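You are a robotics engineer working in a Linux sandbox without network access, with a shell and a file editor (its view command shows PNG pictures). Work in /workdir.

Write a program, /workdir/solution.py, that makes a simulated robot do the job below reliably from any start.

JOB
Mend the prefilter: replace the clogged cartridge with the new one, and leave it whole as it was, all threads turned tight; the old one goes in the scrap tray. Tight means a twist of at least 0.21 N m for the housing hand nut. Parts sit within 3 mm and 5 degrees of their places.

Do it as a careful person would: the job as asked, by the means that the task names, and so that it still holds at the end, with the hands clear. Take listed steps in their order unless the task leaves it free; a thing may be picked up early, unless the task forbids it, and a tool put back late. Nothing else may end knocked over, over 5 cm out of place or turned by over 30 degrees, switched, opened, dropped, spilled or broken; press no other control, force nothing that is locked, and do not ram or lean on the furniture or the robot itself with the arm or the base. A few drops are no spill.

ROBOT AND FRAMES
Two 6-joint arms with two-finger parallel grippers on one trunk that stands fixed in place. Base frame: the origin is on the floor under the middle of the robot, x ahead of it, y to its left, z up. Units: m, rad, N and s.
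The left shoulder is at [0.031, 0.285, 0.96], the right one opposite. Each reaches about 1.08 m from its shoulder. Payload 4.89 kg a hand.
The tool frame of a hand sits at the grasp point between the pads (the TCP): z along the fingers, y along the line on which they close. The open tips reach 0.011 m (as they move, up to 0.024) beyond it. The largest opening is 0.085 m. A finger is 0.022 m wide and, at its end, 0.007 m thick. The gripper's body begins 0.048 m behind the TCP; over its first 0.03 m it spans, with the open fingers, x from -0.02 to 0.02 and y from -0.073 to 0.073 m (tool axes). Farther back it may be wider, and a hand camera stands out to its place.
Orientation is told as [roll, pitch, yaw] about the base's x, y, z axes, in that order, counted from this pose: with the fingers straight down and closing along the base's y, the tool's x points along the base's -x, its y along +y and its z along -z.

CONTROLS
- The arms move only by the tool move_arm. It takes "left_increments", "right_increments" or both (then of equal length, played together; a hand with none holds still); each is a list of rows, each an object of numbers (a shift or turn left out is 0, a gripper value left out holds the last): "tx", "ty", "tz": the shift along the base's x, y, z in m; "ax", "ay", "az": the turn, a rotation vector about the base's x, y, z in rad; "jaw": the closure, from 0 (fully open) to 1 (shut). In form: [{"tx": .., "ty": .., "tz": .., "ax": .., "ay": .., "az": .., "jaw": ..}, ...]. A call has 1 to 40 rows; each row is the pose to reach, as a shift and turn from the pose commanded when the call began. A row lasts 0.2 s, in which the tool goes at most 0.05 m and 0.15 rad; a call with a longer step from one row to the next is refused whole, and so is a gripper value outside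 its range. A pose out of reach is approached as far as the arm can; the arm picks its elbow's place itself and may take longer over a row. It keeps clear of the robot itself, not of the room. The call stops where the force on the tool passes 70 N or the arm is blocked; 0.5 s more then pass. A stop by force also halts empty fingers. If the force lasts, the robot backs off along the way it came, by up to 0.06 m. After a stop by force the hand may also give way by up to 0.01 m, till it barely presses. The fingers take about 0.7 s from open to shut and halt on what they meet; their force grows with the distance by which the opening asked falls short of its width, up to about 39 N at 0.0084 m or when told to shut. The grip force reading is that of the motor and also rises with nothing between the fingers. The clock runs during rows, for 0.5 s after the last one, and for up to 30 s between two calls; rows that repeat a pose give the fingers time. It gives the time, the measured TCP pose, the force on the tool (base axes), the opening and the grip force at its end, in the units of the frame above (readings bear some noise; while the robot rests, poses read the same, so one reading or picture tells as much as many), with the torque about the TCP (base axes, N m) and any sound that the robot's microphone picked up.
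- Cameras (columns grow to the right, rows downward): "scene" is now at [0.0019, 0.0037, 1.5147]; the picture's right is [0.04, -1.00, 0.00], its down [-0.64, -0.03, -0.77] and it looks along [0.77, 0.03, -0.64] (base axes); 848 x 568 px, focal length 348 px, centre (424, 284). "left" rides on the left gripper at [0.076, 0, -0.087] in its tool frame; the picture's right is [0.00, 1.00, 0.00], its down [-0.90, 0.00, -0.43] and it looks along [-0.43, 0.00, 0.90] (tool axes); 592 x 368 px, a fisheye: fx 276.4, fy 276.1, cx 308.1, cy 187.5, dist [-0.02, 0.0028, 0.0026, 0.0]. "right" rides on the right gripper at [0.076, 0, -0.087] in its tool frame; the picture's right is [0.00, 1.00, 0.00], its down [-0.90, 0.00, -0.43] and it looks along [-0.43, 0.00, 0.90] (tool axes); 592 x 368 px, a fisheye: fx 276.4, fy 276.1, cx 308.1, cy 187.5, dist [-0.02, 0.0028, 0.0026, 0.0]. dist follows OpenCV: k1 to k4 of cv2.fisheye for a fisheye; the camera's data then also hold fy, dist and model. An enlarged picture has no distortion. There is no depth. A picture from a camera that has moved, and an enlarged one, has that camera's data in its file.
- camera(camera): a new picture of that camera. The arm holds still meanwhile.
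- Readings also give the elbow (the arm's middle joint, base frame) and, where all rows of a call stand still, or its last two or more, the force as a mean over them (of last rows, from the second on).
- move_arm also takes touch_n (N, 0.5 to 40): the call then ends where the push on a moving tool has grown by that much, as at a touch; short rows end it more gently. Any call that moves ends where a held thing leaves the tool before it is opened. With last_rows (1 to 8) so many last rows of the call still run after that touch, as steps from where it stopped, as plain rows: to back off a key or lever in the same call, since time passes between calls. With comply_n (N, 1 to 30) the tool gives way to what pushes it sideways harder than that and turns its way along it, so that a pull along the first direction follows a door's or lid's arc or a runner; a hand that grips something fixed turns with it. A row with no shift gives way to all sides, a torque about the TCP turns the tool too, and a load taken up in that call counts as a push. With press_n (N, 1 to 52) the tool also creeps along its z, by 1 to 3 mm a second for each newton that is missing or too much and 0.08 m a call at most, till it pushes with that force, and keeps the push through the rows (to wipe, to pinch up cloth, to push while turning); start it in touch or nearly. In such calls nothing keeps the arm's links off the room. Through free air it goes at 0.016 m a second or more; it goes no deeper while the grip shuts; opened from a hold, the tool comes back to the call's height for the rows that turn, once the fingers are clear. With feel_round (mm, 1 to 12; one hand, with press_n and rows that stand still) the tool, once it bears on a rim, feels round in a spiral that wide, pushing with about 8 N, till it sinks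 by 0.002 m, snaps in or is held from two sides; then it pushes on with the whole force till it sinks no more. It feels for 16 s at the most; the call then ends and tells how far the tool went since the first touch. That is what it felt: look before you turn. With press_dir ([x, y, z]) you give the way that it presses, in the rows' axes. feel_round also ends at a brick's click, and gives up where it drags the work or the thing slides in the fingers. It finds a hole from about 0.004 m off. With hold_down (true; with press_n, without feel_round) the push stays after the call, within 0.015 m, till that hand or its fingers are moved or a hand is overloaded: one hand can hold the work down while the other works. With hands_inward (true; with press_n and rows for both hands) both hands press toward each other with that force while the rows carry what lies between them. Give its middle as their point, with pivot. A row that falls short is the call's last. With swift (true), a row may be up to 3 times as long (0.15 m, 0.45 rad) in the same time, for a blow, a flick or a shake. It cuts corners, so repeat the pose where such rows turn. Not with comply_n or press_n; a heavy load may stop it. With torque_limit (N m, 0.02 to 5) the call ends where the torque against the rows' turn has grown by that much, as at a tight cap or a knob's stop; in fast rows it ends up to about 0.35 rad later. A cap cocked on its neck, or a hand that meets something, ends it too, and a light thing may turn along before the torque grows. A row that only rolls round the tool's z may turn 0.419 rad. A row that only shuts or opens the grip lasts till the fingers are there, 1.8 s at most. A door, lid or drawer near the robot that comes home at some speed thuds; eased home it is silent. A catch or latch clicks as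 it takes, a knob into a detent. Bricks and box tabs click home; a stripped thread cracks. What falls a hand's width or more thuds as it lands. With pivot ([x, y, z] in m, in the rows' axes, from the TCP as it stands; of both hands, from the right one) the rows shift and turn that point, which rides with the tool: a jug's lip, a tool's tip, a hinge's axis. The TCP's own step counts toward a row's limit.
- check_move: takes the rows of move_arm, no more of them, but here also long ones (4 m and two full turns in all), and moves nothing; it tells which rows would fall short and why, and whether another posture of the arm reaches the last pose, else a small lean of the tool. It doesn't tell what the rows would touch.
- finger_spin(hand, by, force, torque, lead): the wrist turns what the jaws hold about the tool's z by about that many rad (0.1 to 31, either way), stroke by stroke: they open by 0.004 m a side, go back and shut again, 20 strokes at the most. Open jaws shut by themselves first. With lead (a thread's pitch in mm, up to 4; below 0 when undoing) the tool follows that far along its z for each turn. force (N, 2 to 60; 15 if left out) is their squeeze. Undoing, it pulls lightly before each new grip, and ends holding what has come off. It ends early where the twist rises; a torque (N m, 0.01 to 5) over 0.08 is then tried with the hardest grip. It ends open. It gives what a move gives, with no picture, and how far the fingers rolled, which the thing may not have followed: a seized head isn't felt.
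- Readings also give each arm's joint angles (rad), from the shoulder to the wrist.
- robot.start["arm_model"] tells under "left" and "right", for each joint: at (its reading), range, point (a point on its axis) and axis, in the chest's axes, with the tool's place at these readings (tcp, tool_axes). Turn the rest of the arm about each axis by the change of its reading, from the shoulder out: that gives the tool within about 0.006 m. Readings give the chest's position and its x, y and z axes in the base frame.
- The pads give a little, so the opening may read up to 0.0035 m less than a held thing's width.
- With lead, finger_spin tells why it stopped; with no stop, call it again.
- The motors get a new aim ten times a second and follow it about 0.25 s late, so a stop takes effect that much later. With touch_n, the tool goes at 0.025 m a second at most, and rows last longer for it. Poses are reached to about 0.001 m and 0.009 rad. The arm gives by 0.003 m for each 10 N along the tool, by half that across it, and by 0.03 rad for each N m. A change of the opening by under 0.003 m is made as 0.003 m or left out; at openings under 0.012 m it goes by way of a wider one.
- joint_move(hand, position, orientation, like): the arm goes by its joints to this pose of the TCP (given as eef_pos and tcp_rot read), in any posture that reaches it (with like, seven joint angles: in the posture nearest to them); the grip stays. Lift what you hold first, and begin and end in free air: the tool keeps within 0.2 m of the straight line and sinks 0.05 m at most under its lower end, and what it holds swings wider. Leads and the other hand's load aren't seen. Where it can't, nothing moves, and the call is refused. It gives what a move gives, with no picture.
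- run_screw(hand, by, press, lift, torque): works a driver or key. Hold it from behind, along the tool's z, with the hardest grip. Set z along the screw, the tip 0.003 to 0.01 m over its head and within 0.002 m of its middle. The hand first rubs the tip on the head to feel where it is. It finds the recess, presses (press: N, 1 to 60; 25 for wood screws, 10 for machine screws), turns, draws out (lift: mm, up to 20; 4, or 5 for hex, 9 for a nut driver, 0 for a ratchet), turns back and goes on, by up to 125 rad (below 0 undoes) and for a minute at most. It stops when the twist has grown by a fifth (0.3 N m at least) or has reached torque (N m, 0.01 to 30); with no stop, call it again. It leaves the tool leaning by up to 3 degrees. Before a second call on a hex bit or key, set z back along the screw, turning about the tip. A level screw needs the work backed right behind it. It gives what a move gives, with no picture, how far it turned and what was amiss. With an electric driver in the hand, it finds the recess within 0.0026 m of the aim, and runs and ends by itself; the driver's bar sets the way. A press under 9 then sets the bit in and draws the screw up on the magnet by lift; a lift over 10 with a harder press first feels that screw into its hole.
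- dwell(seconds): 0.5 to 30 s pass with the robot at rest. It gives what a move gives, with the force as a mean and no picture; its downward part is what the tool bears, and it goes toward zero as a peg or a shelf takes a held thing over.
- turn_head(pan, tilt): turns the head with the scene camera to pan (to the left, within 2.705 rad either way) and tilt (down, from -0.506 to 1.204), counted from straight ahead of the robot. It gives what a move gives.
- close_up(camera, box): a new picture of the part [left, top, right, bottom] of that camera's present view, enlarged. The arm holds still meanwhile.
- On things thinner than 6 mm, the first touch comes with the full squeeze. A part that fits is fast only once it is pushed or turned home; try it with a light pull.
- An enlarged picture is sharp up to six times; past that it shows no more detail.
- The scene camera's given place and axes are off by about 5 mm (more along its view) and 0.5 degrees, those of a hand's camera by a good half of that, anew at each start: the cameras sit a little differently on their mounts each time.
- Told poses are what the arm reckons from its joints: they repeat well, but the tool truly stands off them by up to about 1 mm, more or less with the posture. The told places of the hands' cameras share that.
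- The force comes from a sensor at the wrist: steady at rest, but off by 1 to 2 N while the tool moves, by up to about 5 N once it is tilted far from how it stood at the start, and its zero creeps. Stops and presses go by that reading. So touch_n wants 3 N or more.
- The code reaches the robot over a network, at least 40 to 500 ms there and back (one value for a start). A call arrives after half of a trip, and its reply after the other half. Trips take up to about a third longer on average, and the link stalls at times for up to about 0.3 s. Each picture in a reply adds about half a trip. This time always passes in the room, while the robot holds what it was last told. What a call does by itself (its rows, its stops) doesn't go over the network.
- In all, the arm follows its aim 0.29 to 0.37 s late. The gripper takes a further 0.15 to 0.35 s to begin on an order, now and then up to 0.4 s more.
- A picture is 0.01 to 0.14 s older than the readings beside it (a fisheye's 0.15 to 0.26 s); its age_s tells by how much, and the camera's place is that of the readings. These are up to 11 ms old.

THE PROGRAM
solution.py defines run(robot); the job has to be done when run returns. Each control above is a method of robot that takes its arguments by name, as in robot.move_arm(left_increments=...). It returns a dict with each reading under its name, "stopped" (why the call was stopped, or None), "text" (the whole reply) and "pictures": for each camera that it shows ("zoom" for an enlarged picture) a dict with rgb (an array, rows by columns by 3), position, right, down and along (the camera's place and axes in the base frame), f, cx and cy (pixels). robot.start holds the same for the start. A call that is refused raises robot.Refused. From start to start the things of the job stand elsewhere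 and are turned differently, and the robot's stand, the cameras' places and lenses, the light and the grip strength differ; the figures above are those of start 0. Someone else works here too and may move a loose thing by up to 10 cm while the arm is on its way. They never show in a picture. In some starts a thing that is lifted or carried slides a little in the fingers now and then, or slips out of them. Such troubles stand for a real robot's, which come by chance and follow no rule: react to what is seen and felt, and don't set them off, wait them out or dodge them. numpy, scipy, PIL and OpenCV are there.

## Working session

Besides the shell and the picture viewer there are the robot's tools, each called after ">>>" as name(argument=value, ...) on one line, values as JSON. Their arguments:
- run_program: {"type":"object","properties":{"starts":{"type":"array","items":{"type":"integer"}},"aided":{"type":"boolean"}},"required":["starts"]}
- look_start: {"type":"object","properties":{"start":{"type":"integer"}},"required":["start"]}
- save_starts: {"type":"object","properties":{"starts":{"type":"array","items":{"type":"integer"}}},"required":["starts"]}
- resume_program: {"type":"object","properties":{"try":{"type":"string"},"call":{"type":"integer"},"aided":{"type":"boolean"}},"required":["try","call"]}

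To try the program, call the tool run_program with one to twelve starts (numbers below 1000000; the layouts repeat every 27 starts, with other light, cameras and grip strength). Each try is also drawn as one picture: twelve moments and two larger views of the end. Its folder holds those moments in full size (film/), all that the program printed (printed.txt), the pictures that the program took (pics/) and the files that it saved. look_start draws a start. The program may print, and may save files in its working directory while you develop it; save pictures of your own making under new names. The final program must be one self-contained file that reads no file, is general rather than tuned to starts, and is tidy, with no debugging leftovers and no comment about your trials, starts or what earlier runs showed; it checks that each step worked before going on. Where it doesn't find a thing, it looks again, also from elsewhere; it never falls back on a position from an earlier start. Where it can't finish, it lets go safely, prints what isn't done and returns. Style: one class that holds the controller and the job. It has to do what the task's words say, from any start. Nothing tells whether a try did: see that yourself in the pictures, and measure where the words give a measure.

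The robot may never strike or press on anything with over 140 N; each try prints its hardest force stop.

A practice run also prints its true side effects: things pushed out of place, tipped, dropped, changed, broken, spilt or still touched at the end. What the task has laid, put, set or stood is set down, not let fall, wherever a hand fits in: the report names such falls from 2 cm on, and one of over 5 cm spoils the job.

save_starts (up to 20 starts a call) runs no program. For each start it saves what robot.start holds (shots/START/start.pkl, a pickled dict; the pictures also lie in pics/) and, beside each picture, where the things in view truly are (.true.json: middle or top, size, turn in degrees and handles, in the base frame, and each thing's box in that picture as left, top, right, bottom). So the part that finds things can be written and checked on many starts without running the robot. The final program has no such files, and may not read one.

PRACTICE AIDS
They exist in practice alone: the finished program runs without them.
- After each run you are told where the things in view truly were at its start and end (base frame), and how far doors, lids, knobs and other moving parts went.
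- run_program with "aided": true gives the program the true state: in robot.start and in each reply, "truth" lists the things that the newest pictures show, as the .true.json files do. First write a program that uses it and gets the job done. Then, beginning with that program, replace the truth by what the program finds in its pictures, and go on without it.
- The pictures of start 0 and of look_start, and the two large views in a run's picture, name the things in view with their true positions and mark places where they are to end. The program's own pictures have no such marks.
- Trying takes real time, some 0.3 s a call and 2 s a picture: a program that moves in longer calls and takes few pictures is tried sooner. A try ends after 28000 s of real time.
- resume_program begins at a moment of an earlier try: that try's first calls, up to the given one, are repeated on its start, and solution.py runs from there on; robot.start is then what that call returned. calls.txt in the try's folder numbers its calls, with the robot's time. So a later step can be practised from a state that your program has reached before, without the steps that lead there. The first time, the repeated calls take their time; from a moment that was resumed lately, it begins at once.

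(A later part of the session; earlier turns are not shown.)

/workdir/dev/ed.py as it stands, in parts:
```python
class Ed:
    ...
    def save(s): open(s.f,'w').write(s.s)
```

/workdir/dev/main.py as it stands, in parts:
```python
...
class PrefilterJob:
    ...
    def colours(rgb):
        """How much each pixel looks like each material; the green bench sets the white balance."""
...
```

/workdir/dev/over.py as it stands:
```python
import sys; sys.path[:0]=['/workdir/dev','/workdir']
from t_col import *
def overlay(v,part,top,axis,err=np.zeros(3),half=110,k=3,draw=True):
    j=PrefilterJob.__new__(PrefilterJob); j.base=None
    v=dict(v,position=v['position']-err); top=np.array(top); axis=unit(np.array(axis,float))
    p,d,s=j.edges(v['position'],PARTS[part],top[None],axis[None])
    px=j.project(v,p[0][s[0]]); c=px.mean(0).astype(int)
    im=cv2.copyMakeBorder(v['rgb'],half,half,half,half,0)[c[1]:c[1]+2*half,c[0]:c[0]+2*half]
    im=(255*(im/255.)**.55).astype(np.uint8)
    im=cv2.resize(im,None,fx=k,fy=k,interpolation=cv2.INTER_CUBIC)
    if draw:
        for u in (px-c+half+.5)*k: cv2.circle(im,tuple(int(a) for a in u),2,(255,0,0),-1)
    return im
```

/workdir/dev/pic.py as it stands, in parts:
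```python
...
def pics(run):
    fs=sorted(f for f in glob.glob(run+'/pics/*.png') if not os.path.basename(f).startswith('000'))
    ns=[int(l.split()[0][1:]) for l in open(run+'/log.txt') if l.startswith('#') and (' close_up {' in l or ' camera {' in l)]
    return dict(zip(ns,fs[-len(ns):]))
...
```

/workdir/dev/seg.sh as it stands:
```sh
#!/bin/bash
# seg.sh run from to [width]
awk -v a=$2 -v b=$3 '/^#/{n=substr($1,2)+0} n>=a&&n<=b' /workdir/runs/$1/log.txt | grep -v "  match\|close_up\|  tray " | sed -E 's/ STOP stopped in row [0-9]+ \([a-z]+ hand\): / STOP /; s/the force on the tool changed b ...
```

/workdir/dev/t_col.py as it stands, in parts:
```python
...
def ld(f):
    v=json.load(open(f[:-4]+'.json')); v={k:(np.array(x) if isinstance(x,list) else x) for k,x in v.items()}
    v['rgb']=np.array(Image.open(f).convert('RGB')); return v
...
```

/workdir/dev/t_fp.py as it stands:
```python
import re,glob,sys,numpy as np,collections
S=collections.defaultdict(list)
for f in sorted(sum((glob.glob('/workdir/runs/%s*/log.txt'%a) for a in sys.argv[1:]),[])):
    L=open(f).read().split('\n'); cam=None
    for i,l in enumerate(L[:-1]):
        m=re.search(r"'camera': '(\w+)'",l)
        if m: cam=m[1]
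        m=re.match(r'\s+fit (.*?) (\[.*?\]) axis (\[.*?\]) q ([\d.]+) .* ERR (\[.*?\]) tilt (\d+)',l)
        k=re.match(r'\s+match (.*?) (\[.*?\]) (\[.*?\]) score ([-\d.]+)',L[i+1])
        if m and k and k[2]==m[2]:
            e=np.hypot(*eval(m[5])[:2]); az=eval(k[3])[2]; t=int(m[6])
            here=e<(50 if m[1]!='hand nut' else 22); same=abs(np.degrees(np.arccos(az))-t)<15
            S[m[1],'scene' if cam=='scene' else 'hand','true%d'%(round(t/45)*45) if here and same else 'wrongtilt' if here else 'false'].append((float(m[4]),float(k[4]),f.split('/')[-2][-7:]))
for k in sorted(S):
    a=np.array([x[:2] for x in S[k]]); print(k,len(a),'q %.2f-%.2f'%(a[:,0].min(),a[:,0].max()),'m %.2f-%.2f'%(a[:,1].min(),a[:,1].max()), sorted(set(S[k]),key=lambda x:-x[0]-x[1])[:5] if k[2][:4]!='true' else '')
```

>>> resume_program(try="017_start33", call=186, aided=true)

```text
start 33: the program ran to its end; ended at 597 s after 85 calls; force stops 0; side effects: none; picture: runs/026_start33/film.png
truly, at the start (base frame, m): new cartridge middle [0.635, -0.037, 0.772], turned 38.0 degrees; filter housing middle [0.75, -0.01, 0.813], turned -90.0 degrees; housing hand nut middle [0.75, -0.01, 0.861], turned -90.0 degrees; scrap tray inside top [0.748, 0.191, 0.744], turned -8.0 degrees; scrap tray middle [0.748, 0.191, 0.755], turned -98.0 degrees
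truly, at the end (base frame, m): new cartridge middle [0.885, -0.336, 0.772], turned 113.0 degrees; filter housing middle [0.768, -0.178, 0.779], turned -108.0 degrees; housing hand nut middle [0.831, -0.116, 0.749], turned 123.0 degrees; clogged cartridge middle [0.752, 0.194, 0.776], turned -73.0 degrees; scrap tray inside top [0.748, 0.191, 0.744], turned -8.0 degrees
```

>>> resume_program(try="017_start35", call=75, aided=true)

```text
start 35: the program ran to its end; ended at 309 s after 51 calls; force stops 0; side effects: none; picture: runs/027_start35/film.png
truly, at the start (base frame, m): new cartridge middle [0.716, -0.097, 0.772], turned 122.0 degrees; filter housing middle [0.8, 0.04, 0.813], turned -90.0 degrees; housing hand nut middle [0.8, 0.04, 0.861], turned -90.0 degrees; scrap tray inside top [0.831, 0.29, 0.744], turned 8.0 degrees
truly, at the end (base frame, m): new cartridge middle [0.716, -0.097, 0.772], turned 122.0 degrees; filter housing middle [0.8, 0.04, 0.813], turned -90.0 degrees; housing hand nut middle [0.749, 0.157, 0.749], turned -34.0 degrees; scrap tray inside top [0.831, 0.291, 0.744], turned 8.0 degrees
```

>>> resume_program(try="017_start39", call=391, aided=true)

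```text
start 39: the program ran to its end; ended at 1611 s after 258 calls; force stops 0; side effects: cf old was dropped, not set down; picture: runs/028_start39/film.png
truly, at the start (base frame, m): new cartridge middle [0.835, -0.255, 0.772], turned -156.0 degrees; filter housing middle [0.8, -0.06, 0.813], turned -90.0 degrees; housing hand nut middle [0.8, -0.06, 0.861], turned -90.0 degrees; scrap tray inside top [0.811, 0.125, 0.744], turned 19.0 degrees; scrap tray middle [0.811, 0.125, 0.755], turned -71.0 degrees
truly, at the end (base frame, m): filter housing middle [0.801, -0.06, 0.813], turned -89.0 degrees; housing hand nut middle [0.8, -0.06, 0.861], turned 48.0 degrees; clogged cartridge middle [0.816, 0.128, 0.765], turned -102.0 degrees; scrap tray inside top [0.814, 0.169, 0.744], turned 78.0 degrees
#13 Could not yet screw the hand nut tight: the hand nut is out of reach
#25 Could not yet screw the hand nut tight: the hand nut is out of reach
#37 Could not yet screw the hand nut tight: the hand nut is out of reach
#83 Could not yet screw the hand nut tight: the left camera does not find the hand nut where it should be
```

```bash
cd /workdir; dev/seg.sh 028_start39 1 14 165 | head -24; echo ...; dev/seg.sh 028_start39 38 260 150 | grep -v "q 0.[0-4]\|fit clogged\|rest>\|travel>" | head -120
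```

```text
#1 1051.1 travel>rise>go R p[0.8096,-0.1748,0.9239] r[0.002,0.195,1.627] F[0.2,0.7,-0.5] Tz-0.02 w0.0408 ['hardest press of base,trunk or arm so far: 59 N']
#2 1055.7 rest>travel>go R p[0.5103,-0.3896,1.1194] r[0.0,0.007,0.002] F[0.1,0.9,0.2] Tz0.0 w0.0404 ['hardest press of base,trunk or arm so far: 59 N']
     fit hand nut [0.8213, -0.1392, 0.7594] axis [0.0, 0.0] q 0.49 moved [0.2, 1.7, 0.0] ERR [-2.7, -0.2, 0.4] tilt 180
     fit hand nut [0.8245, -0.1275, 0.7596] axis [0.714, -0.064] q 0.52 moved [12.4, 10.4, 0.0] ERR [0.5, 11.5, 0.6] tilt 180
     fit hand nut [0.9688, -0.2862, 0.7596] axis [0.661, 0.035] q 0.70 moved [-5.3, 4.7, 0.0] ERR [144.8, -147.2, 0.6] tilt 180
     fit hand nut [0.7896, -0.1234, 0.7596] axis [0.747, -0.01] q 0.60 moved [7.5, -12.5, 0.0] ERR [-34.4, 15.6, 0.6] tilt 180
     fit hand nut [0.8015, -0.1514, 0.7564] axis [-0.235, -0.972] q 0.41 moved [-10.6, -13.5, -0.0] ERR [-22.5, -12.4, -2.6] tilt 180
     fit hand nut [0.7683, -0.0044, 0.7564] axis [-0.013, -1.0] q 0.50 moved [-4.8, 4.5, -0.0] ERR [-55.7, 134.6, -2.6] tilt 180
     fit hand nut [0.979, -0.3077, 0.7564] axis [-0.202, -0.97] q 0.42 moved [4.9, -16.8, -0.0] ERR [155.0, -168.7, -2.6] tilt 180
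     fit hand nut [0.8219, -0.1392, 0.7404] axis [0.0, 0.0] q 0.68 moved [-11.2, 1.7, 0.0] ERR [-2.1, -0.2, -18.6] tilt 180
     fit clogged cartridge [0.7988, 0.1289, 0.8044] axis [0.0, 0.0] q 0.24 moved [-10.3, 11.8, 0.0] ERR [-17.2, 0.9, 9.4] tilt 90
     fit clogged cartridge [0.8337, 0.1097, 0.8044] axis [0.0, 0.0] q 0.24 moved [3.6, -10.4, 0.0] ERR [17.7, -18.3, 9.4] tilt 90
Could not yet screw the hand nut tight: the hand nut is out of reach
...
     fit hand nut [0.8212, -0.1391, 0.7594] axis [0.0, 0.0] q 0.50 moved [0.1, 1.8, 0.0] ERR [-2.8, -0.1, 0.4] tilt 180
     fit hand nut [0.9686, -0.2837, 0.7596] axis [0.658, 0.014] q 0.70 moved [-5.5, 7.2, 0.0] ERR [144.6, -144.7, 0.6] tilt 180
     fit hand nut [0.9658, -0.1949, 0.7596] axis [0.661, 0.029] q 0.68 moved [-5.3, 6.0, 0.0] ERR [141.8, -55.9, 0.6] tilt 180
     fit hand nut [0.8219, -0.1392, 0.7404] axis [0.0, 0.0] q 0.68 moved [-11.2, 1.7, 0.0] ERR [-2.1, -0.2, -18.6] tilt 180
#52  survey>viewpoints>look camera {'camera': 'left'}
     fit hand nut [0.8995, 0.344, 0.7564] axis [-0.426, 0.903] q 0.55 moved [9.5, -1.1, -0.0] ERR [75.5, 483.0, -2.6] tilt 180
     fit hand nut [0.8996, 0.0876, 0.7564] axis [-0.449, -0.892] q 0.56 moved [9.5, -5.5, -0.0] ERR [75.6, 226.6, -2.6] tilt 180
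     fit hand nut [0.6339, -0.4251, 0.7564] axis [0.992, -0.002] q 0.53 moved [-7.2, 12.8, -0.0] ERR [-190.1, -286.1, -2.6] tilt 180
#67  survey>viewpoints>look camera {'camera': 'left'}
     fit hand nut [0.8877, 0.1675, 0.7604] axis [-0.447, 0.892] q 0.56 moved [-2.4, 2.4, 0.0] ERR [63.7, 306.5, 1.4] tilt 180
     fit hand nut [0.8204, -0.1387, 0.7404] axis [0.0, 0.0] q 0.68 moved [-6.7, 5.2, 0.0] ERR [-3.6, 0.3, -18.6] tilt 180
#80 1174.6 stand_up>approach>set_jaws L p[0.5094,0.3898,1.1198] r[0.005,-0.003,0.002] F[-1.1,-1.0,-0.3] Tz-0.02 w0.0504 ['hardest press of base,trunk 
#82 1184.2 approach>descend>feel_to L p[0.8905,0.1634,0.8181] r[-0.003,-0.075,-1.11] F[-1.0,0.0,0.6] Tz0.02 w0.0504 ['hardest press of base,trunk or a
Could not yet screw the hand nut tight: the left camera does not find the hand nut where it should be
     fit hand nut [0.8257, -0.1295, 0.7596] axis [0.685, -0.21] q 0.53 moved [13.6, 8.4, 0.0] ERR [1.7, 9.5, 0.6] tilt 180
     fit hand nut [0.7896, -0.1221, 0.7596] axis [0.715, 0.034] q 0.53 moved [7.5, -11.2, 0.0] ERR [-34.4, 16.9, 0.6] tilt 180
     fit hand nut [0.9688, -0.2862, 0.7596] axis [0.661, 0.027] q 0.70 moved [-5.3, 4.7, 0.0] ERR [144.8, -147.2, 0.6] tilt 180
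     fit hand nut [0.8219, -0.1392, 0.7404] axis [0.0, 0.0] q 0.68 moved [-11.2, 1.7, 0.0] ERR [-2.1, -0.2, -18.6] tilt 180
#101  survey>viewpoints>look camera {'camera': 'left'}
     fit hand nut [0.892, 0.3185, 0.7564] axis [-0.361, 0.931] q 0.52 moved [7.9, -2.6, -0.0] ERR [68.0, 457.5, -2.6] tilt 180
     fit hand nut [0.6336, -0.4183, 0.7564] axis [0.994, 0.007] q 0.67 moved [-1.5, 22.6, -0.0] ERR [-190.4, -279.3, -2.6] tilt 180
     fit hand nut [0.8842, 0.1214, 0.7604] axis [-0.368, -0.929] q 0.55 moved [6.1, 7.3, 0.0] ERR [60.2, 260.4, 1.4] tilt 180
#116  survey>viewpoints>look camera {'camera': 'left'}
     fit hand nut [0.8296, -0.1149, 0.7564] axis [0.538, 0.843] q 0.60 moved [17.5, 17.0, -0.0] ERR [5.6, 24.1, -2.6] tilt 180
     fit hand nut [0.8972, -0.0661, 0.7564] axis [-0.378, -0.925] q 0.54 moved [10.1, -3.2, -0.0] ERR [73.2, 72.9, -2.6] tilt 180
     fit hand nut [0.8848, 0.1391, 0.7604] axis [-0.365, 0.93] q 0.55 moved [-2.3, -5.0, 0.0] ERR [60.8, 278.1, 1.4] tilt 180
     fit hand nut [0.8202, -0.1386, 0.7404] axis [0.0, 0.0] q 0.67 moved [-6.9, 5.3, 0.0] ERR [-3.8, 0.4, -18.6] tilt 180
#132  survey>viewpoints>look camera {'camera': 'right'}
     fit hand nut [1.0552, -0.4423, 0.7564] axis [0.239, 0.971] q 0.57 moved [15.0, 13.7, -0.0] ERR [231.2, -303.3, -2.6] tilt 180
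     fit hand nut [0.8221, -0.1407, 0.7404] axis [0.0, 0.0] q 0.73 moved [1.0, 0.2, 0.0] ERR [-1.9, -1.7, -18.6] tilt 180
#143 1288.8 stand_up>approach>set_jaws R p[0.5102,-0.3898,1.1202] r[0.0,-0.005,0.002] F[0.1,0.8,0.0] Tz-0.03 w0.0504 ['hardest press of base,trunk or 
#146 1303.9 approach>descend>feel_to R p[0.8271,-0.1482,0.7992] r[-0.005,-0.796,2.203] F[-0.2,0.4,-0.8] Tz0.01 w0.0504 ['hardest press of base,trunk o
     fit hand nut [0.8252, -0.1417, 0.7417] axis [0.0, 0.0] q 0.58 moved [3.1, -1.0, 1.3] ERR [1.2, -2.7, -17.3] tilt 180
#148 1306.7 stand_up>approach>go R p[0.8307,-0.1493,0.7997] r[-0.005,-0.796,2.203] F[-0.6,0.7,-1.1] Tz-0.02 w0.0504 ['hardest press of base,trunk or a
#149 1309.2 approach>descend>feel_to R p[0.831,-0.1493,0.7665] r[-0.005,-0.796,2.203] F[-0.2,0.6,-0.6] Tz0.02 w0.0504 ['hardest press of base,trunk or
     fit hand nut [0.824, -0.1396, 0.7404] axis [0.0, 0.0] q 0.56 moved [-1.3, 2.1, -1.3] ERR [-0.0, -0.6, -18.6] tilt 180
#151 1311.5 stand_up>approach>go R p[0.83,-0.1472,0.7656] r[0.005,-0.801,2.195] F[0.1,0.6,-1.1] Tz0.04 w0.0504 ['hardest press of base,trunk or arm so
#152 1313.9 stand_up>lift>set_jaws R p[0.83,-0.1472,0.7656] r[0.005,-0.801,2.195] F[-0.3,0.6,-0.9] Tz0.0 w0.032 ['hardest press of base,trunk or arm s
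#153 1315.7 stand_up>lift>feel_to R p[0.8301,-0.1473,0.7805] r[0.005,-0.801,2.195] F[0.0,0.5,-2.1] Tz0.01 w0.032 ['hardest press of base,trunk or arm 
#154 1319.4 lift>rise>go R p[0.8297,-0.1474,0.9197] r[0.005,-0.801,2.195] F[-0.2,0.4,-1.8] Tz-0.02 w0.032 ['hardest press of base,trunk or arm so far:
#159 1340.5 carry>descend>feel_to R p[0.8294,-0.2376,0.7917] r[0.005,0.77,-0.935] F[-0.2,0.6,-1.3] Tz0.02 w0.032 ['hardest press of base,trunk or arm 
     fit hand nut [0.8142, -0.2164, 0.7814] axis [-0.591, 0.807] q 0.61 moved [-0.4, 0.9, 3.7] ERR [-5.8, 7.6, -16.6] tilt 90
#161 1343.4 set_down>line_up>go R p[0.8302,-0.2385,0.7877] r[0.0,0.75,-0.939] F[-0.3,0.5,-1.7] Tz0.0 w0.032 ['hardest press of base,trunk or arm so fa
#162 1345.6 park>set_down>feel_to R p[0.8303,-0.2386,0.7664] r[0.0,0.75,-0.939] F[-0.2,0.3,-0.2] Tz-0.01 w0.032 STOP touch
#163 1347.4 set_down>release>set_jaws R p[0.8303,-0.2386,0.7664] r[0.0,0.75,-0.939] F[-0.4,0.6,-1.0] Tz-0.01 w0.0508 ['hardest press of base,trunk or 
     fit hand nut [0.8118, -0.2132, 0.7596] axis [-0.221, -0.606] q 0.64 moved [-6.3, 5.7, 0.0] ERR [-13.2, 8.8, -16.4] tilt 90
     fit hand nut [0.9686, -0.2827, 0.7596] axis [0.657, 0.009] q 0.70 moved [-5.5, 8.2, 0.0] ERR [143.6, -60.7, -16.4] tilt 90
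     fit hand nut [0.9763, -0.2013, 0.7596] axis [0.664, 0.009] q 0.68 moved [2.2, -0.4, 0.0] ERR [151.3, 20.7, -16.4] tilt 90
     fit hand nut [0.8154, -0.2139, 0.7564] axis [-0.579, 0.815] q 0.86 moved [-2.7, 5.0, -0.0] ERR [-9.6, 8.1, -19.6] tilt 90
#175 1367.7 stand_up>approach>set_jaws R p[0.5103,-0.3896,1.1191] r[0.005,0.002,-0.007] F[0.2,0.5,-0.5] Tz-0.01 w0.0508 ['hardest press of base,trunk 
#177 1377.1 approach>descend>feel_to R p[0.8138,-0.2119,0.813] r[0.0,-0.653,-0.953] F[-0.1,-0.4,0.7] Tz0.03 w0.0508 ['hardest press of base,trunk or a
     fit hand nut [0.8196, -0.2145, 0.7547] axis [-0.591, 0.807] q 0.85 moved [4.1, -0.6, -1.7] ERR [-5.4, 7.5, -21.3] tilt 90
#179 1383.1 stand_up>approach>go R p[0.8176,-0.2118,0.8131] r[-0.009,-0.648,-0.931] F[-0.3,-0.8,0.7] Tz0.05 w0.0508 ['hardest press of base,trunk or a
#180 1386.2 approach>descend>feel_to R p[0.8177,-0.212,0.7651] r[-0.01,-0.648,-0.931] F[-0.2,-0.7,0.8] Tz0.04 w0.0508 ['hardest press of base,trunk or
     fit hand nut [0.8191, -0.2135, 0.7554] axis [-0.591, 0.806] q 0.78 moved [-0.5, 1.0, 0.7] ERR [-5.9, 8.5, -20.6] tilt 90
#182 1388.7 stand_up>approach>go R p[0.8179,-0.211,0.7654] r[0.0,-0.653,-0.935] F[0.1,-1.1,0.9] Tz0.05 w0.0508 ['hardest press of base,trunk or arm so
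#183 1390.3 stand_up>approach>go R p[0.8167,-0.2109,0.7664] r[0.005,-0.646,-0.949] F[-0.1,-1.2,0.5] Tz0.05 w0.0508 ['hardest press of base,trunk or ar
#184 1391.9 stand_up>approach>go R p[0.8177,-0.2116,0.7654] r[-0.002,-0.653,-0.936] F[0.0,-1.1,0.8] Tz0.01 w0.0508 ['hardest press of base,trunk or ar
#185 1393.6 stand_up>lift>set_jaws R p[0.8178,-0.2119,0.7657] r[0.0,-0.653,-0.937] F[0.3,-0.6,1.0] Tz0.02 w0.0296 ['hardest press of base,trunk or arm
#186 1395.4 stand_up>lift>feel_to R p[0.8176,-0.2114,0.7799] r[0.0,-0.653,-0.936] F[0.1,-0.6,-0.2] Tz-0.01 w0.0296 ['hardest press of base,trunk or ar
#187 1399.2 lift>rise>go R p[0.8171,-0.2115,0.9217] r[0.0,-0.653,-0.936] F[0.2,-0.6,-0.4] Tz-0.01 w0.0296 ['hardest press of base,trunk or arm so far:
#189 1410.0 carry>descend>feel_to R p[0.8187,-0.3086,0.7883] r[-0.002,0.883,-1.155] F[-0.6,0.2,-1.0] Tz-0.04 w0.0296 ['hardest press of base,trunk or 
     fit hand nut [0.8145, -0.2989, 0.7839] axis [0.016, -0.032] q 0.77 moved [-0.2, 0.6, 2.7] ERR [0.5, 0.1, -1.1] tilt 2
#191 1412.9 set_down>line_up>go R p[0.8187,-0.31,0.7842] r[0.007,0.852,-1.149] F[-0.7,0.7,-0.8] Tz-0.04 w0.0296 ['hardest press of base,trunk or arm s
#192 1415.0 park>set_down>feel_to R p[0.8195,-0.3087,0.7639] r[0.005,0.852,-1.15] F[-0.5,0.7,1.1] Tz-0.02 w0.0296 STOP touch
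#193 1416.8 set_down>release>set_jaws R p[0.8194,-0.3088,0.7639] r[0.005,0.852,-1.15] F[-0.7,0.9,-0.4] Tz-0.04 w0.0504 ['hardest press of base,trunk o
     fit hand nut [0.8116, -0.2996, 0.7594] axis [0.0, 0.0] q 0.82 moved [-0.5, 0.3, 0.0] ERR [-4.4, 0.4, 0.4] tilt 0
     fit hand nut [0.9688, -0.2865, 0.7596] axis [0.661, 0.029] q 0.70 moved [-5.3, 4.4, 0.0] ERR [152.8, 13.5, 0.6] tilt 0
     fit hand nut [0.9762, -0.2013, 0.7596] axis [0.663, 0.004] q 0.68 moved [2.1, -0.4, 0.0] ERR [160.2, 98.7, 0.6] tilt 0
     fit hand nut [0.8148, -0.3008, 0.7564] axis [-0.92, 0.361] q 0.65 moved [8.7, -3.9, -0.0] ERR [-1.2, -0.8, -2.6] tilt 0
     fit hand nut [0.987, -0.1981, 0.7564] axis [-0.117, -0.992] q 0.73 moved [12.9, 2.8, -0.0] ERR [171.0, 101.9, -2.6] tilt 0
#207 1441.5 put_on>approach>set_jaws R p[0.5095,-0.3905,1.1195] r[-0.004,-0.005,0.004] F[0.3,0.6,0.3] Tz-0.02 w0.0504 ['hardest press of base,trunk or
#209 1451.2 approach>descend>feel_to R p[0.8119,-0.2995,0.7998] r[-0.002,0.0,-0.003] F[0.2,0.7,0.5] Tz0.01 w0.0504 ['hardest press of base,trunk or ar
     fit hand nut [0.816, -0.3004, 0.7587] axis [0.0, 0.0] q 0.84 moved [4.4, -0.8, -0.7] ERR [-0.0, -0.4, -0.3] tilt 0
#211 1454.0 put_on>approach>go R p[0.8157,-0.3002,0.799] r[-0.002,0.0,-0.003] F[-0.3,0.5,0.0] Tz-0.01 w0.0504 ['hardest press of base,trunk or arm so 
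#212 1456.4 approach>descend>feel_to R p[0.8165,-0.3009,0.7674] r[-0.002,0.0,-0.003] F[0.0,0.6,0.2] Tz0.0 w0.0504 ['hardest press of base,trunk or arm
     fit hand nut [0.8163, -0.3002, 0.7589] axis [0.0, 0.0] q 0.82 moved [0.3, 0.2, 0.2] ERR [0.3, -0.2, -0.1] tilt 0
#214 1458.8 put_on>approach>go R p[0.8166,-0.301,0.7676] r[0.009,0.0,0.005] F[0.3,0.5,0.3] Tz0.0 w0.0504 ['hardest press of base,trunk or arm so far: 
#215 1460.4 put_on>approach>go R p[0.8153,-0.2999,0.7666] r[-0.002,0.0,-0.003] F[0.1,0.3,0.2] Tz0.01 w0.0504 ['hardest press of base,trunk or arm so f
#216 1462.0 put_on>approach>go R p[0.8165,-0.2999,0.7662] r[-0.002,0.0,-0.003] F[0.0,0.7,0.3] Tz0.0 w0.0504 ['hardest press of base,trunk or arm so fa
#217 1464.4 put_on>lift>set_jaws R p[0.8165,-0.2999,0.7663] r[-0.002,0.0,-0.002] F[0.1,0.6,0.3] Tz0.0 w0.032 ['hardest press of base,trunk or arm so f
#218 1466.1 put_on>lift>feel_to R p[0.8165,-0.2998,0.7821] r[-0.002,0.0,-0.002] F[0.1,0.6,-0.8] Tz-0.02 w0.032 ['hardest press of base,trunk or arm so
#219 1469.9 lift>rise>go R p[0.8168,-0.3,0.9203] r[-0.002,0.0,-0.002] F[0.3,0.7,-0.8] Tz-0.01 w0.032 ['hardest press of base,trunk or arm so far: 59 N
     fit hand nut [0.7999, -0.0592, 0.9132] axis [0.006, -0.0] q 0.84 moved [0.1, -0.1, 4.0] ERR [0.9, -0.2, 0.2] tilt 0
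#222 1478.6 slide_on>line_up>go R p[0.8001,-0.0604,0.9073] r[-0.002,-0.005,0.312] F[0.0,0.2,0.0] Tz-0.01 w0.032 ['hardest press of base,trunk or arm s
#223 1480.7 put_on>slide_on>feel_to R p[0.8004,-0.06,0.8861] r[-0.002,-0.005,0.312] F[0.2,0.4,1.1] Tz-0.01 w0.032 STOP touch
#224 1482.3 slide_on>release>set_jaws R p[0.8004,-0.06,0.8861] r[-0.002,-0.005,0.312] F[0.1,0.5,0.6] Tz-0.01 w0.0504 ['hardest press of base,trunk or 
#225 1485.5 regrip>roll_to>sweep R p[0.8006,-0.0597,0.8863] r[-0.002,-0.005,2.995] F[-0.1,0.4,-0.1] Tz0.0 w0.0444 ['hardest press of base,trunk or arm
#226 1487.0 screw_down>regrip>go R p[0.7999,-0.0598,0.8884] r[-0.002,-0.005,2.985] F[-0.1,0.3,-0.3] Tz0.0 w0.0444 ['hardest press of base,trunk or arm
#227 1488.8 screw_down>regrip>set_jaws R p[0.8,-0.0601,0.8883] r[-0.002,-0.002,2.985] F[0.1,0.3,0.0] Tz0.03 w0.0304 ['hardest press of base,trunk or a
#228 1492.8 put_on>screw_down>sweep R p[0.8001,-0.06,0.887] r[0.002,0.0,-2.42] F[0.0,0.0,2.7] Tz0.03 w0.03 ['hardest press of base,trunk or arm so far
#229 1497.5 regrip>roll_to>sweep R p[0.7999,-0.0599,0.8856] r[0.002,-0.004,2.997] F[0.0,0.7,0.3] Tz0.0 w0.0448 ['hardest press of base,trunk or arm so
#230 1499.1 screw_down>regrip>go R p[0.7998,-0.0597,0.8869] r[0.0,0.005,2.987] F[0.2,0.5,-0.4] Tz0.01 w0.0448 ['hardest press of base,trunk or arm so 
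#231 1501.5 screw_down>regrip>set_jaws R p[0.7998,-0.0598,0.8869] r[0.0,0.005,2.987] F[0.1,0.2,-0.2] Tz0.02 w0.0308 ['hardest press of base,trunk or a
#232 1505.9 put_on>screw_down>sweep R p[0.8,-0.0604,0.8857] r[0.002,0.004,-2.417] F[0.0,0.4,2.3] Tz0.03 w0.0308 ['hardest press of base,trunk or arm s
#233 1510.7 regrip>roll_to>sweep R p[0.8,-0.0602,0.885] r[0.001,0.003,2.994] F[0.3,0.5,-0.2] Tz0.01 w0.0444 ['hardest press of base,trunk or arm so fa
#234 1512.2 screw_down>regrip>go R p[0.8001,-0.0602,0.8859] r[0.001,0.003,2.992] F[-0.1,0.4,-0.2] Tz0.0 w0.0444 ['hardest press of base,trunk or arm s
#235 1514.6 screw_down>regrip>set_jaws R p[0.8002,-0.06,0.886] r[0.001,0.003,2.994] F[0.1,0.6,-0.2] Tz0.04 w0.0312 ['hardest press of base,trunk or ar
#236 1518.6 put_on>screw_down>sweep R p[0.8003,-0.0599,0.8849] r[0.0,0.002,-2.415] F[0.4,0.4,2.4] Tz0.03 w0.0312 ['hardest press of base,trunk or arm 
#237 1523.4 regrip>roll_to>sweep R p[0.8,-0.0598,0.8845] r[-0.003,0.0,2.99] F[0.0,0.1,-0.2] Tz-0.01 w0.044 ['hardest press of base,trunk or arm so far
#238 1525.7 screw_down>regrip>set_jaws R p[0.8004,-0.0602,0.884] r[-0.002,0.0,2.992] F[-0.3,-1.0,-0.1] Tz-0.01 w0.0316 ['hardest press of base,trunk o
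#239 1531.3 put_on>screw_down>sweep R p[0.8006,-0.0598,0.8832] r[-0.002,0.0,-2.41] F[0.1,0.2,-0.5] Tz0.02 w0.0316 ['hardest press of base,trunk or arm
#240 1535.9 regrip>roll_to>sweep R p[0.8004,-0.0596,0.8837] r[-0.003,0.003,2.991] F[0.3,0.5,-0.3] Tz-0.02 w0.0444 ['hardest press of base,trunk or arm
#241 1538.3 screw_down>regrip>set_jaws R p[0.8003,-0.0601,0.8835] r[-0.002,0.003,2.99] F[-0.1,-2.0,0.3] Tz0.0 w0.032 ['hardest press of base,trunk or 
#242 1542.3 put_on>screw_down>sweep R p[0.8004,-0.0599,0.8825] r[-0.002,0.003,-2.419] F[0.4,0.2,2.8] Tz0.04 w0.032 ['hardest press of base,trunk or ar
#243 1546.9 regrip>roll_to>sweep R p[0.7998,-0.0597,0.8817] r[0.002,0.002,2.995] F[0.1,0.4,-0.1] Tz0.0 w0.0448 ['hardest press of base,trunk or arm so
#244 1548.4 screw_down>regrip>go R p[0.8009,-0.0599,0.8826] r[-0.007,0.0,2.993] F[0.1,0.3,-0.3] Tz-0.01 w0.0448 ['hardest press of base,trunk or arm s
#245 1550.0 screw_down>regrip>set_jaws R p[0.8009,-0.0601,0.8827] r[-0.005,0.0,2.993] F[0.0,-1.3,-0.2] Tz-0.01 w0.0316 ['hardest press of base,trunk o
#246 1554.8 put_on>screw_down>sweep R p[0.8007,-0.0596,0.8817] r[-0.004,0.004,-2.408] F[0.9,3.1,-0.2] Tz0.04 w0.0316 ['hardest press of base,trunk or 
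#247 1558.8 regrip>roll_to>sweep R p[0.8007,-0.0597,0.8818] r[-0.005,-0.005,1.789] F[-0.3,0.2,-0.2] Tz0.0 w0.0444 ['hardest press of base,trunk or arm
#248 1560.6 screw_down>regrip>set_jaws R p[0.8001,-0.0596,0.8818] r[-0.003,-0.005,1.787] F[-2.8,-0.2,0.2] Tz-0.01 w0.0312 ['hardest press of base,trun
#249 1588.7 put_on>screw_down>tighten R p[0.8002,-0.0599,0.8805] r[0.004,-0.009,0.496] F[0.2,0.5,0.2] Tz-0.01 w0.0464 STOP the twist at the wrist rose
#250 1601.7 put_on>screw_down>tighten R p[0.8003,-0.0598,0.8805] r[0.002,-0.011,0.464] F[0.0,0.0,-0.4] Tz-0.01 w0.0444 STOP the twist at the wrist ros
#251 1603.5 stands_at>rise>go R p[0.8003,-0.0599,0.9114] r[0.002,-0.009,0.464] F[-0.3,-0.1,-0.8] Tz0.0 w0.0444 ['hardest press of base,trunk or arm so
     fit hand nut [0.7999, -0.06, 0.8713] axis [0.0, 0.0] q 0.83 moved [-0.2, -0.1, -0.1] ERR [-0.1, -0.0, 0.3] tilt 0
Done: screw the hand nut tight
Done: take the hands clear
```

View /workdir/runs/028_start39/film.png

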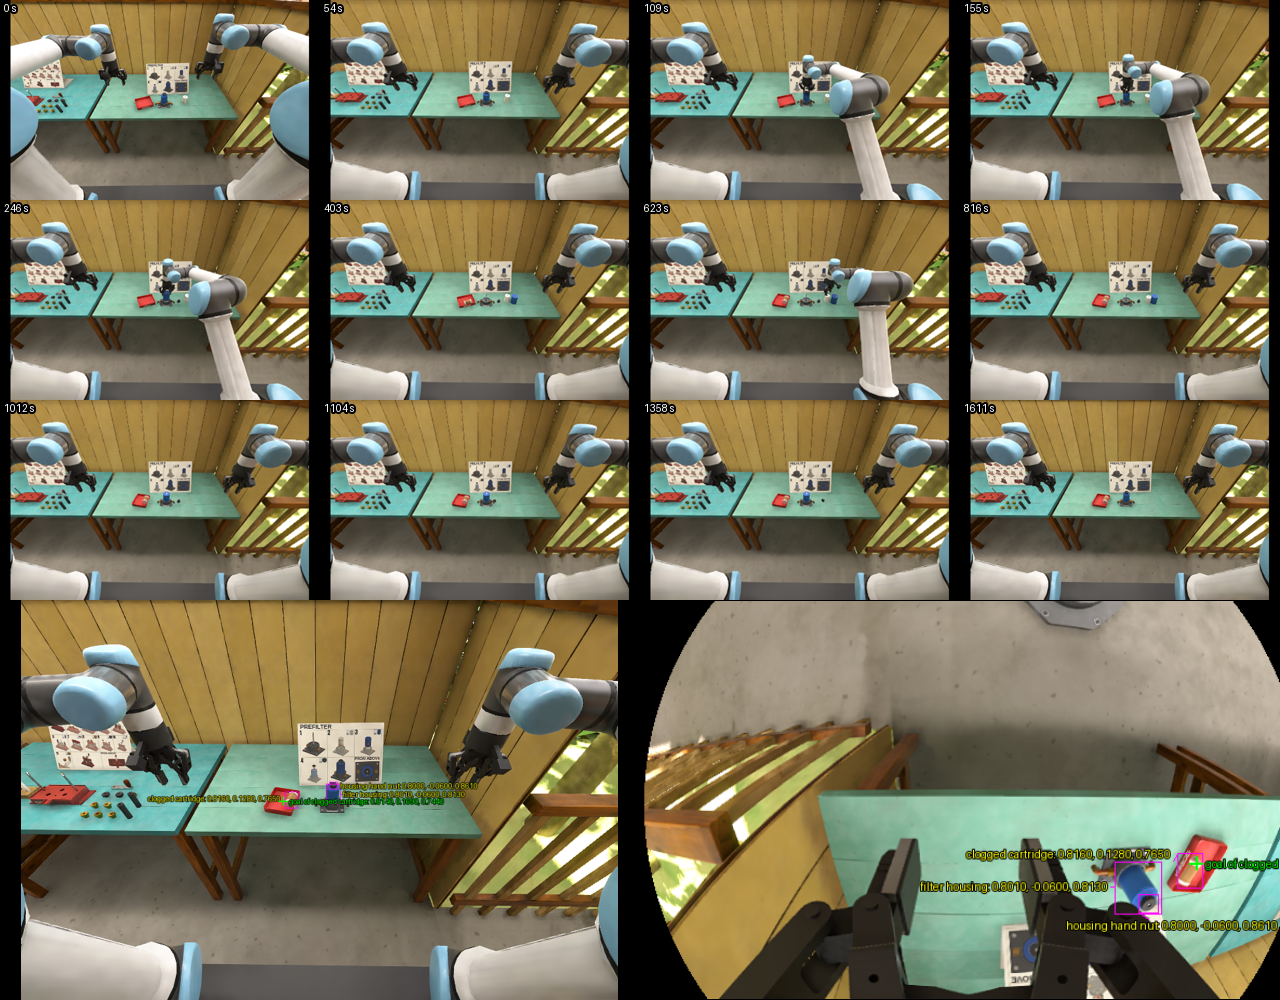

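```bash
cd /workdir && sed -i 's/same=abs(np.degrees(np.arccos(az))-t)<15/same=abs(np.degrees(np.arccos(az))-t)<15/' dev/t_fp.py && python3 dev/t_fp.py 021 022 023 024 025 026 027 028 | cut -c1-260; python3 - <<'E'
import sys; sys.path[:0]=['/workdir/dev','/workdir']
from over import *
p=pics('runs/028_start39'); ns=sorted(p)
a=ld(p[ns[0]]); c=PrefilterJob.colours(a['rgb'])
Image.fromarray(np.vstack([a['rgb'][60:380],np.repeat((c['dark'][60:380]*255).astype(np.uint8)[...,None],3,2)])).save('v/a.png')
E
```

```text
('clogged cartridge', 'scene', 'true0') 11 q 0.77-0.80 m 0.77-0.83 
('clogged cartridge', 'scene', 'wrongtilt') 14 q 0.23-0.27 m 0.00-0.17 [(0.24, 0.17, 'start39'), (0.27, 0.0, 'start39'), (0.26, 0.0, 'start39'), (0.25, 0.0, 'start39'), (0.24, 0.0, 'start39')]
('hand nut', 'hand', 'false') 46 q 0.16-0.67 m -0.02-0.56 [(0.53, 0.45, 'start39'), (0.56, 0.38, 'start39'), (0.57, 0.34, 'start39'), (0.3, 0.56, 'start39'), (0.37, 0.49, 'start39')]
('hand nut', 'hand', 'true180') 3 q 0.67-0.73 m 0.00-0.73 
('hand nut', 'hand', 'wrongtilt') 7 q 0.44-0.49 m 0.00-0.63 [(0.44, 0.63, 'start39'), (0.48, 0.59, 'start39'), (0.49, 0.0, 'start39'), (0.48, 0.0, 'start39'), (0.47, 0.0, 'start39')]
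('hand nut', 'scene', 'false') 62 q 0.29-0.73 m -0.39-0.56 [(0.73, 0.56, 'start39'), (0.68, 0.54, 'start39'), (0.68, 0.53, 'start39'), (0.66, 0.54, 'start39'), (0.56, 0.42, 'start27')]
('hand nut', 'scene', 'true0') 14 q 0.80-0.83 m 0.89-1.00 
('hand nut', 'scene', 'true180') 6 q 0.68-0.78 m 0.00-0.99 
('hand nut', 'scene', 'true45') 1 q 0.85-0.85 m 0.83-0.83 
('hand nut', 'scene', 'true90') 2 q 0.86-0.87 m 0.98-1.00 
('hand nut', 'scene', 'wrongtilt') 37 q 0.28-0.67 m 0.00-1.00 [(0.52, 0.99, 'start29'), (0.51, 0.98, 'start29'), (0.49, 0.99, 'start29'), (0.44, 1.0, 'start39'), (0.43, 1.0, 'start27')]
('housing', 'scene', 'true0') 12 q 0.81-0.86 m 0.92-0.99 
('housing', 'scene', 'true90') 1 q 0.73-0.73 m 0.76-0.76 
('housing', 'scene', 'wrongtilt') 6 q 0.18-0.22 m 0.00-0.34 [(0.22, 0.34, 'start36'), (0.21, 0.32, 'start36'), (0.2, 0.32, 'start36'), (0.18, 0.34, 'start36'), (0.22, 0.29, 'start36')]
('new cartridge', 'scene', 'false') 21 q 0.11-0.32 m -0.01-0.49 [(0.32, 0.49, 'start33'), (0.24, 0.17, 'start33'), (0.24, 0.16, 'start33'), (0.18, 0.15, 'start29'), (0.15, 0.17, 'start29')]
('new cartridge', 'scene', 'true0') 11 q 0.71-0.74 m 0.89-0.98 
('new cartridge', 'scene', 'true90') 8 q 0.67-0.74 m 0.71-0.94 
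('new cartridge', 'scene', 'wrongtilt') 32 q 0.16-0.68 m 0.23-0.95 [(0.68, 0.95, 'start33'), (0.56, 0.92, 'start33'), (0.32, 0.46, 'start33'), (0.33, 0.44, 'start33'), (0.32, 0.45, 'start33')]
```

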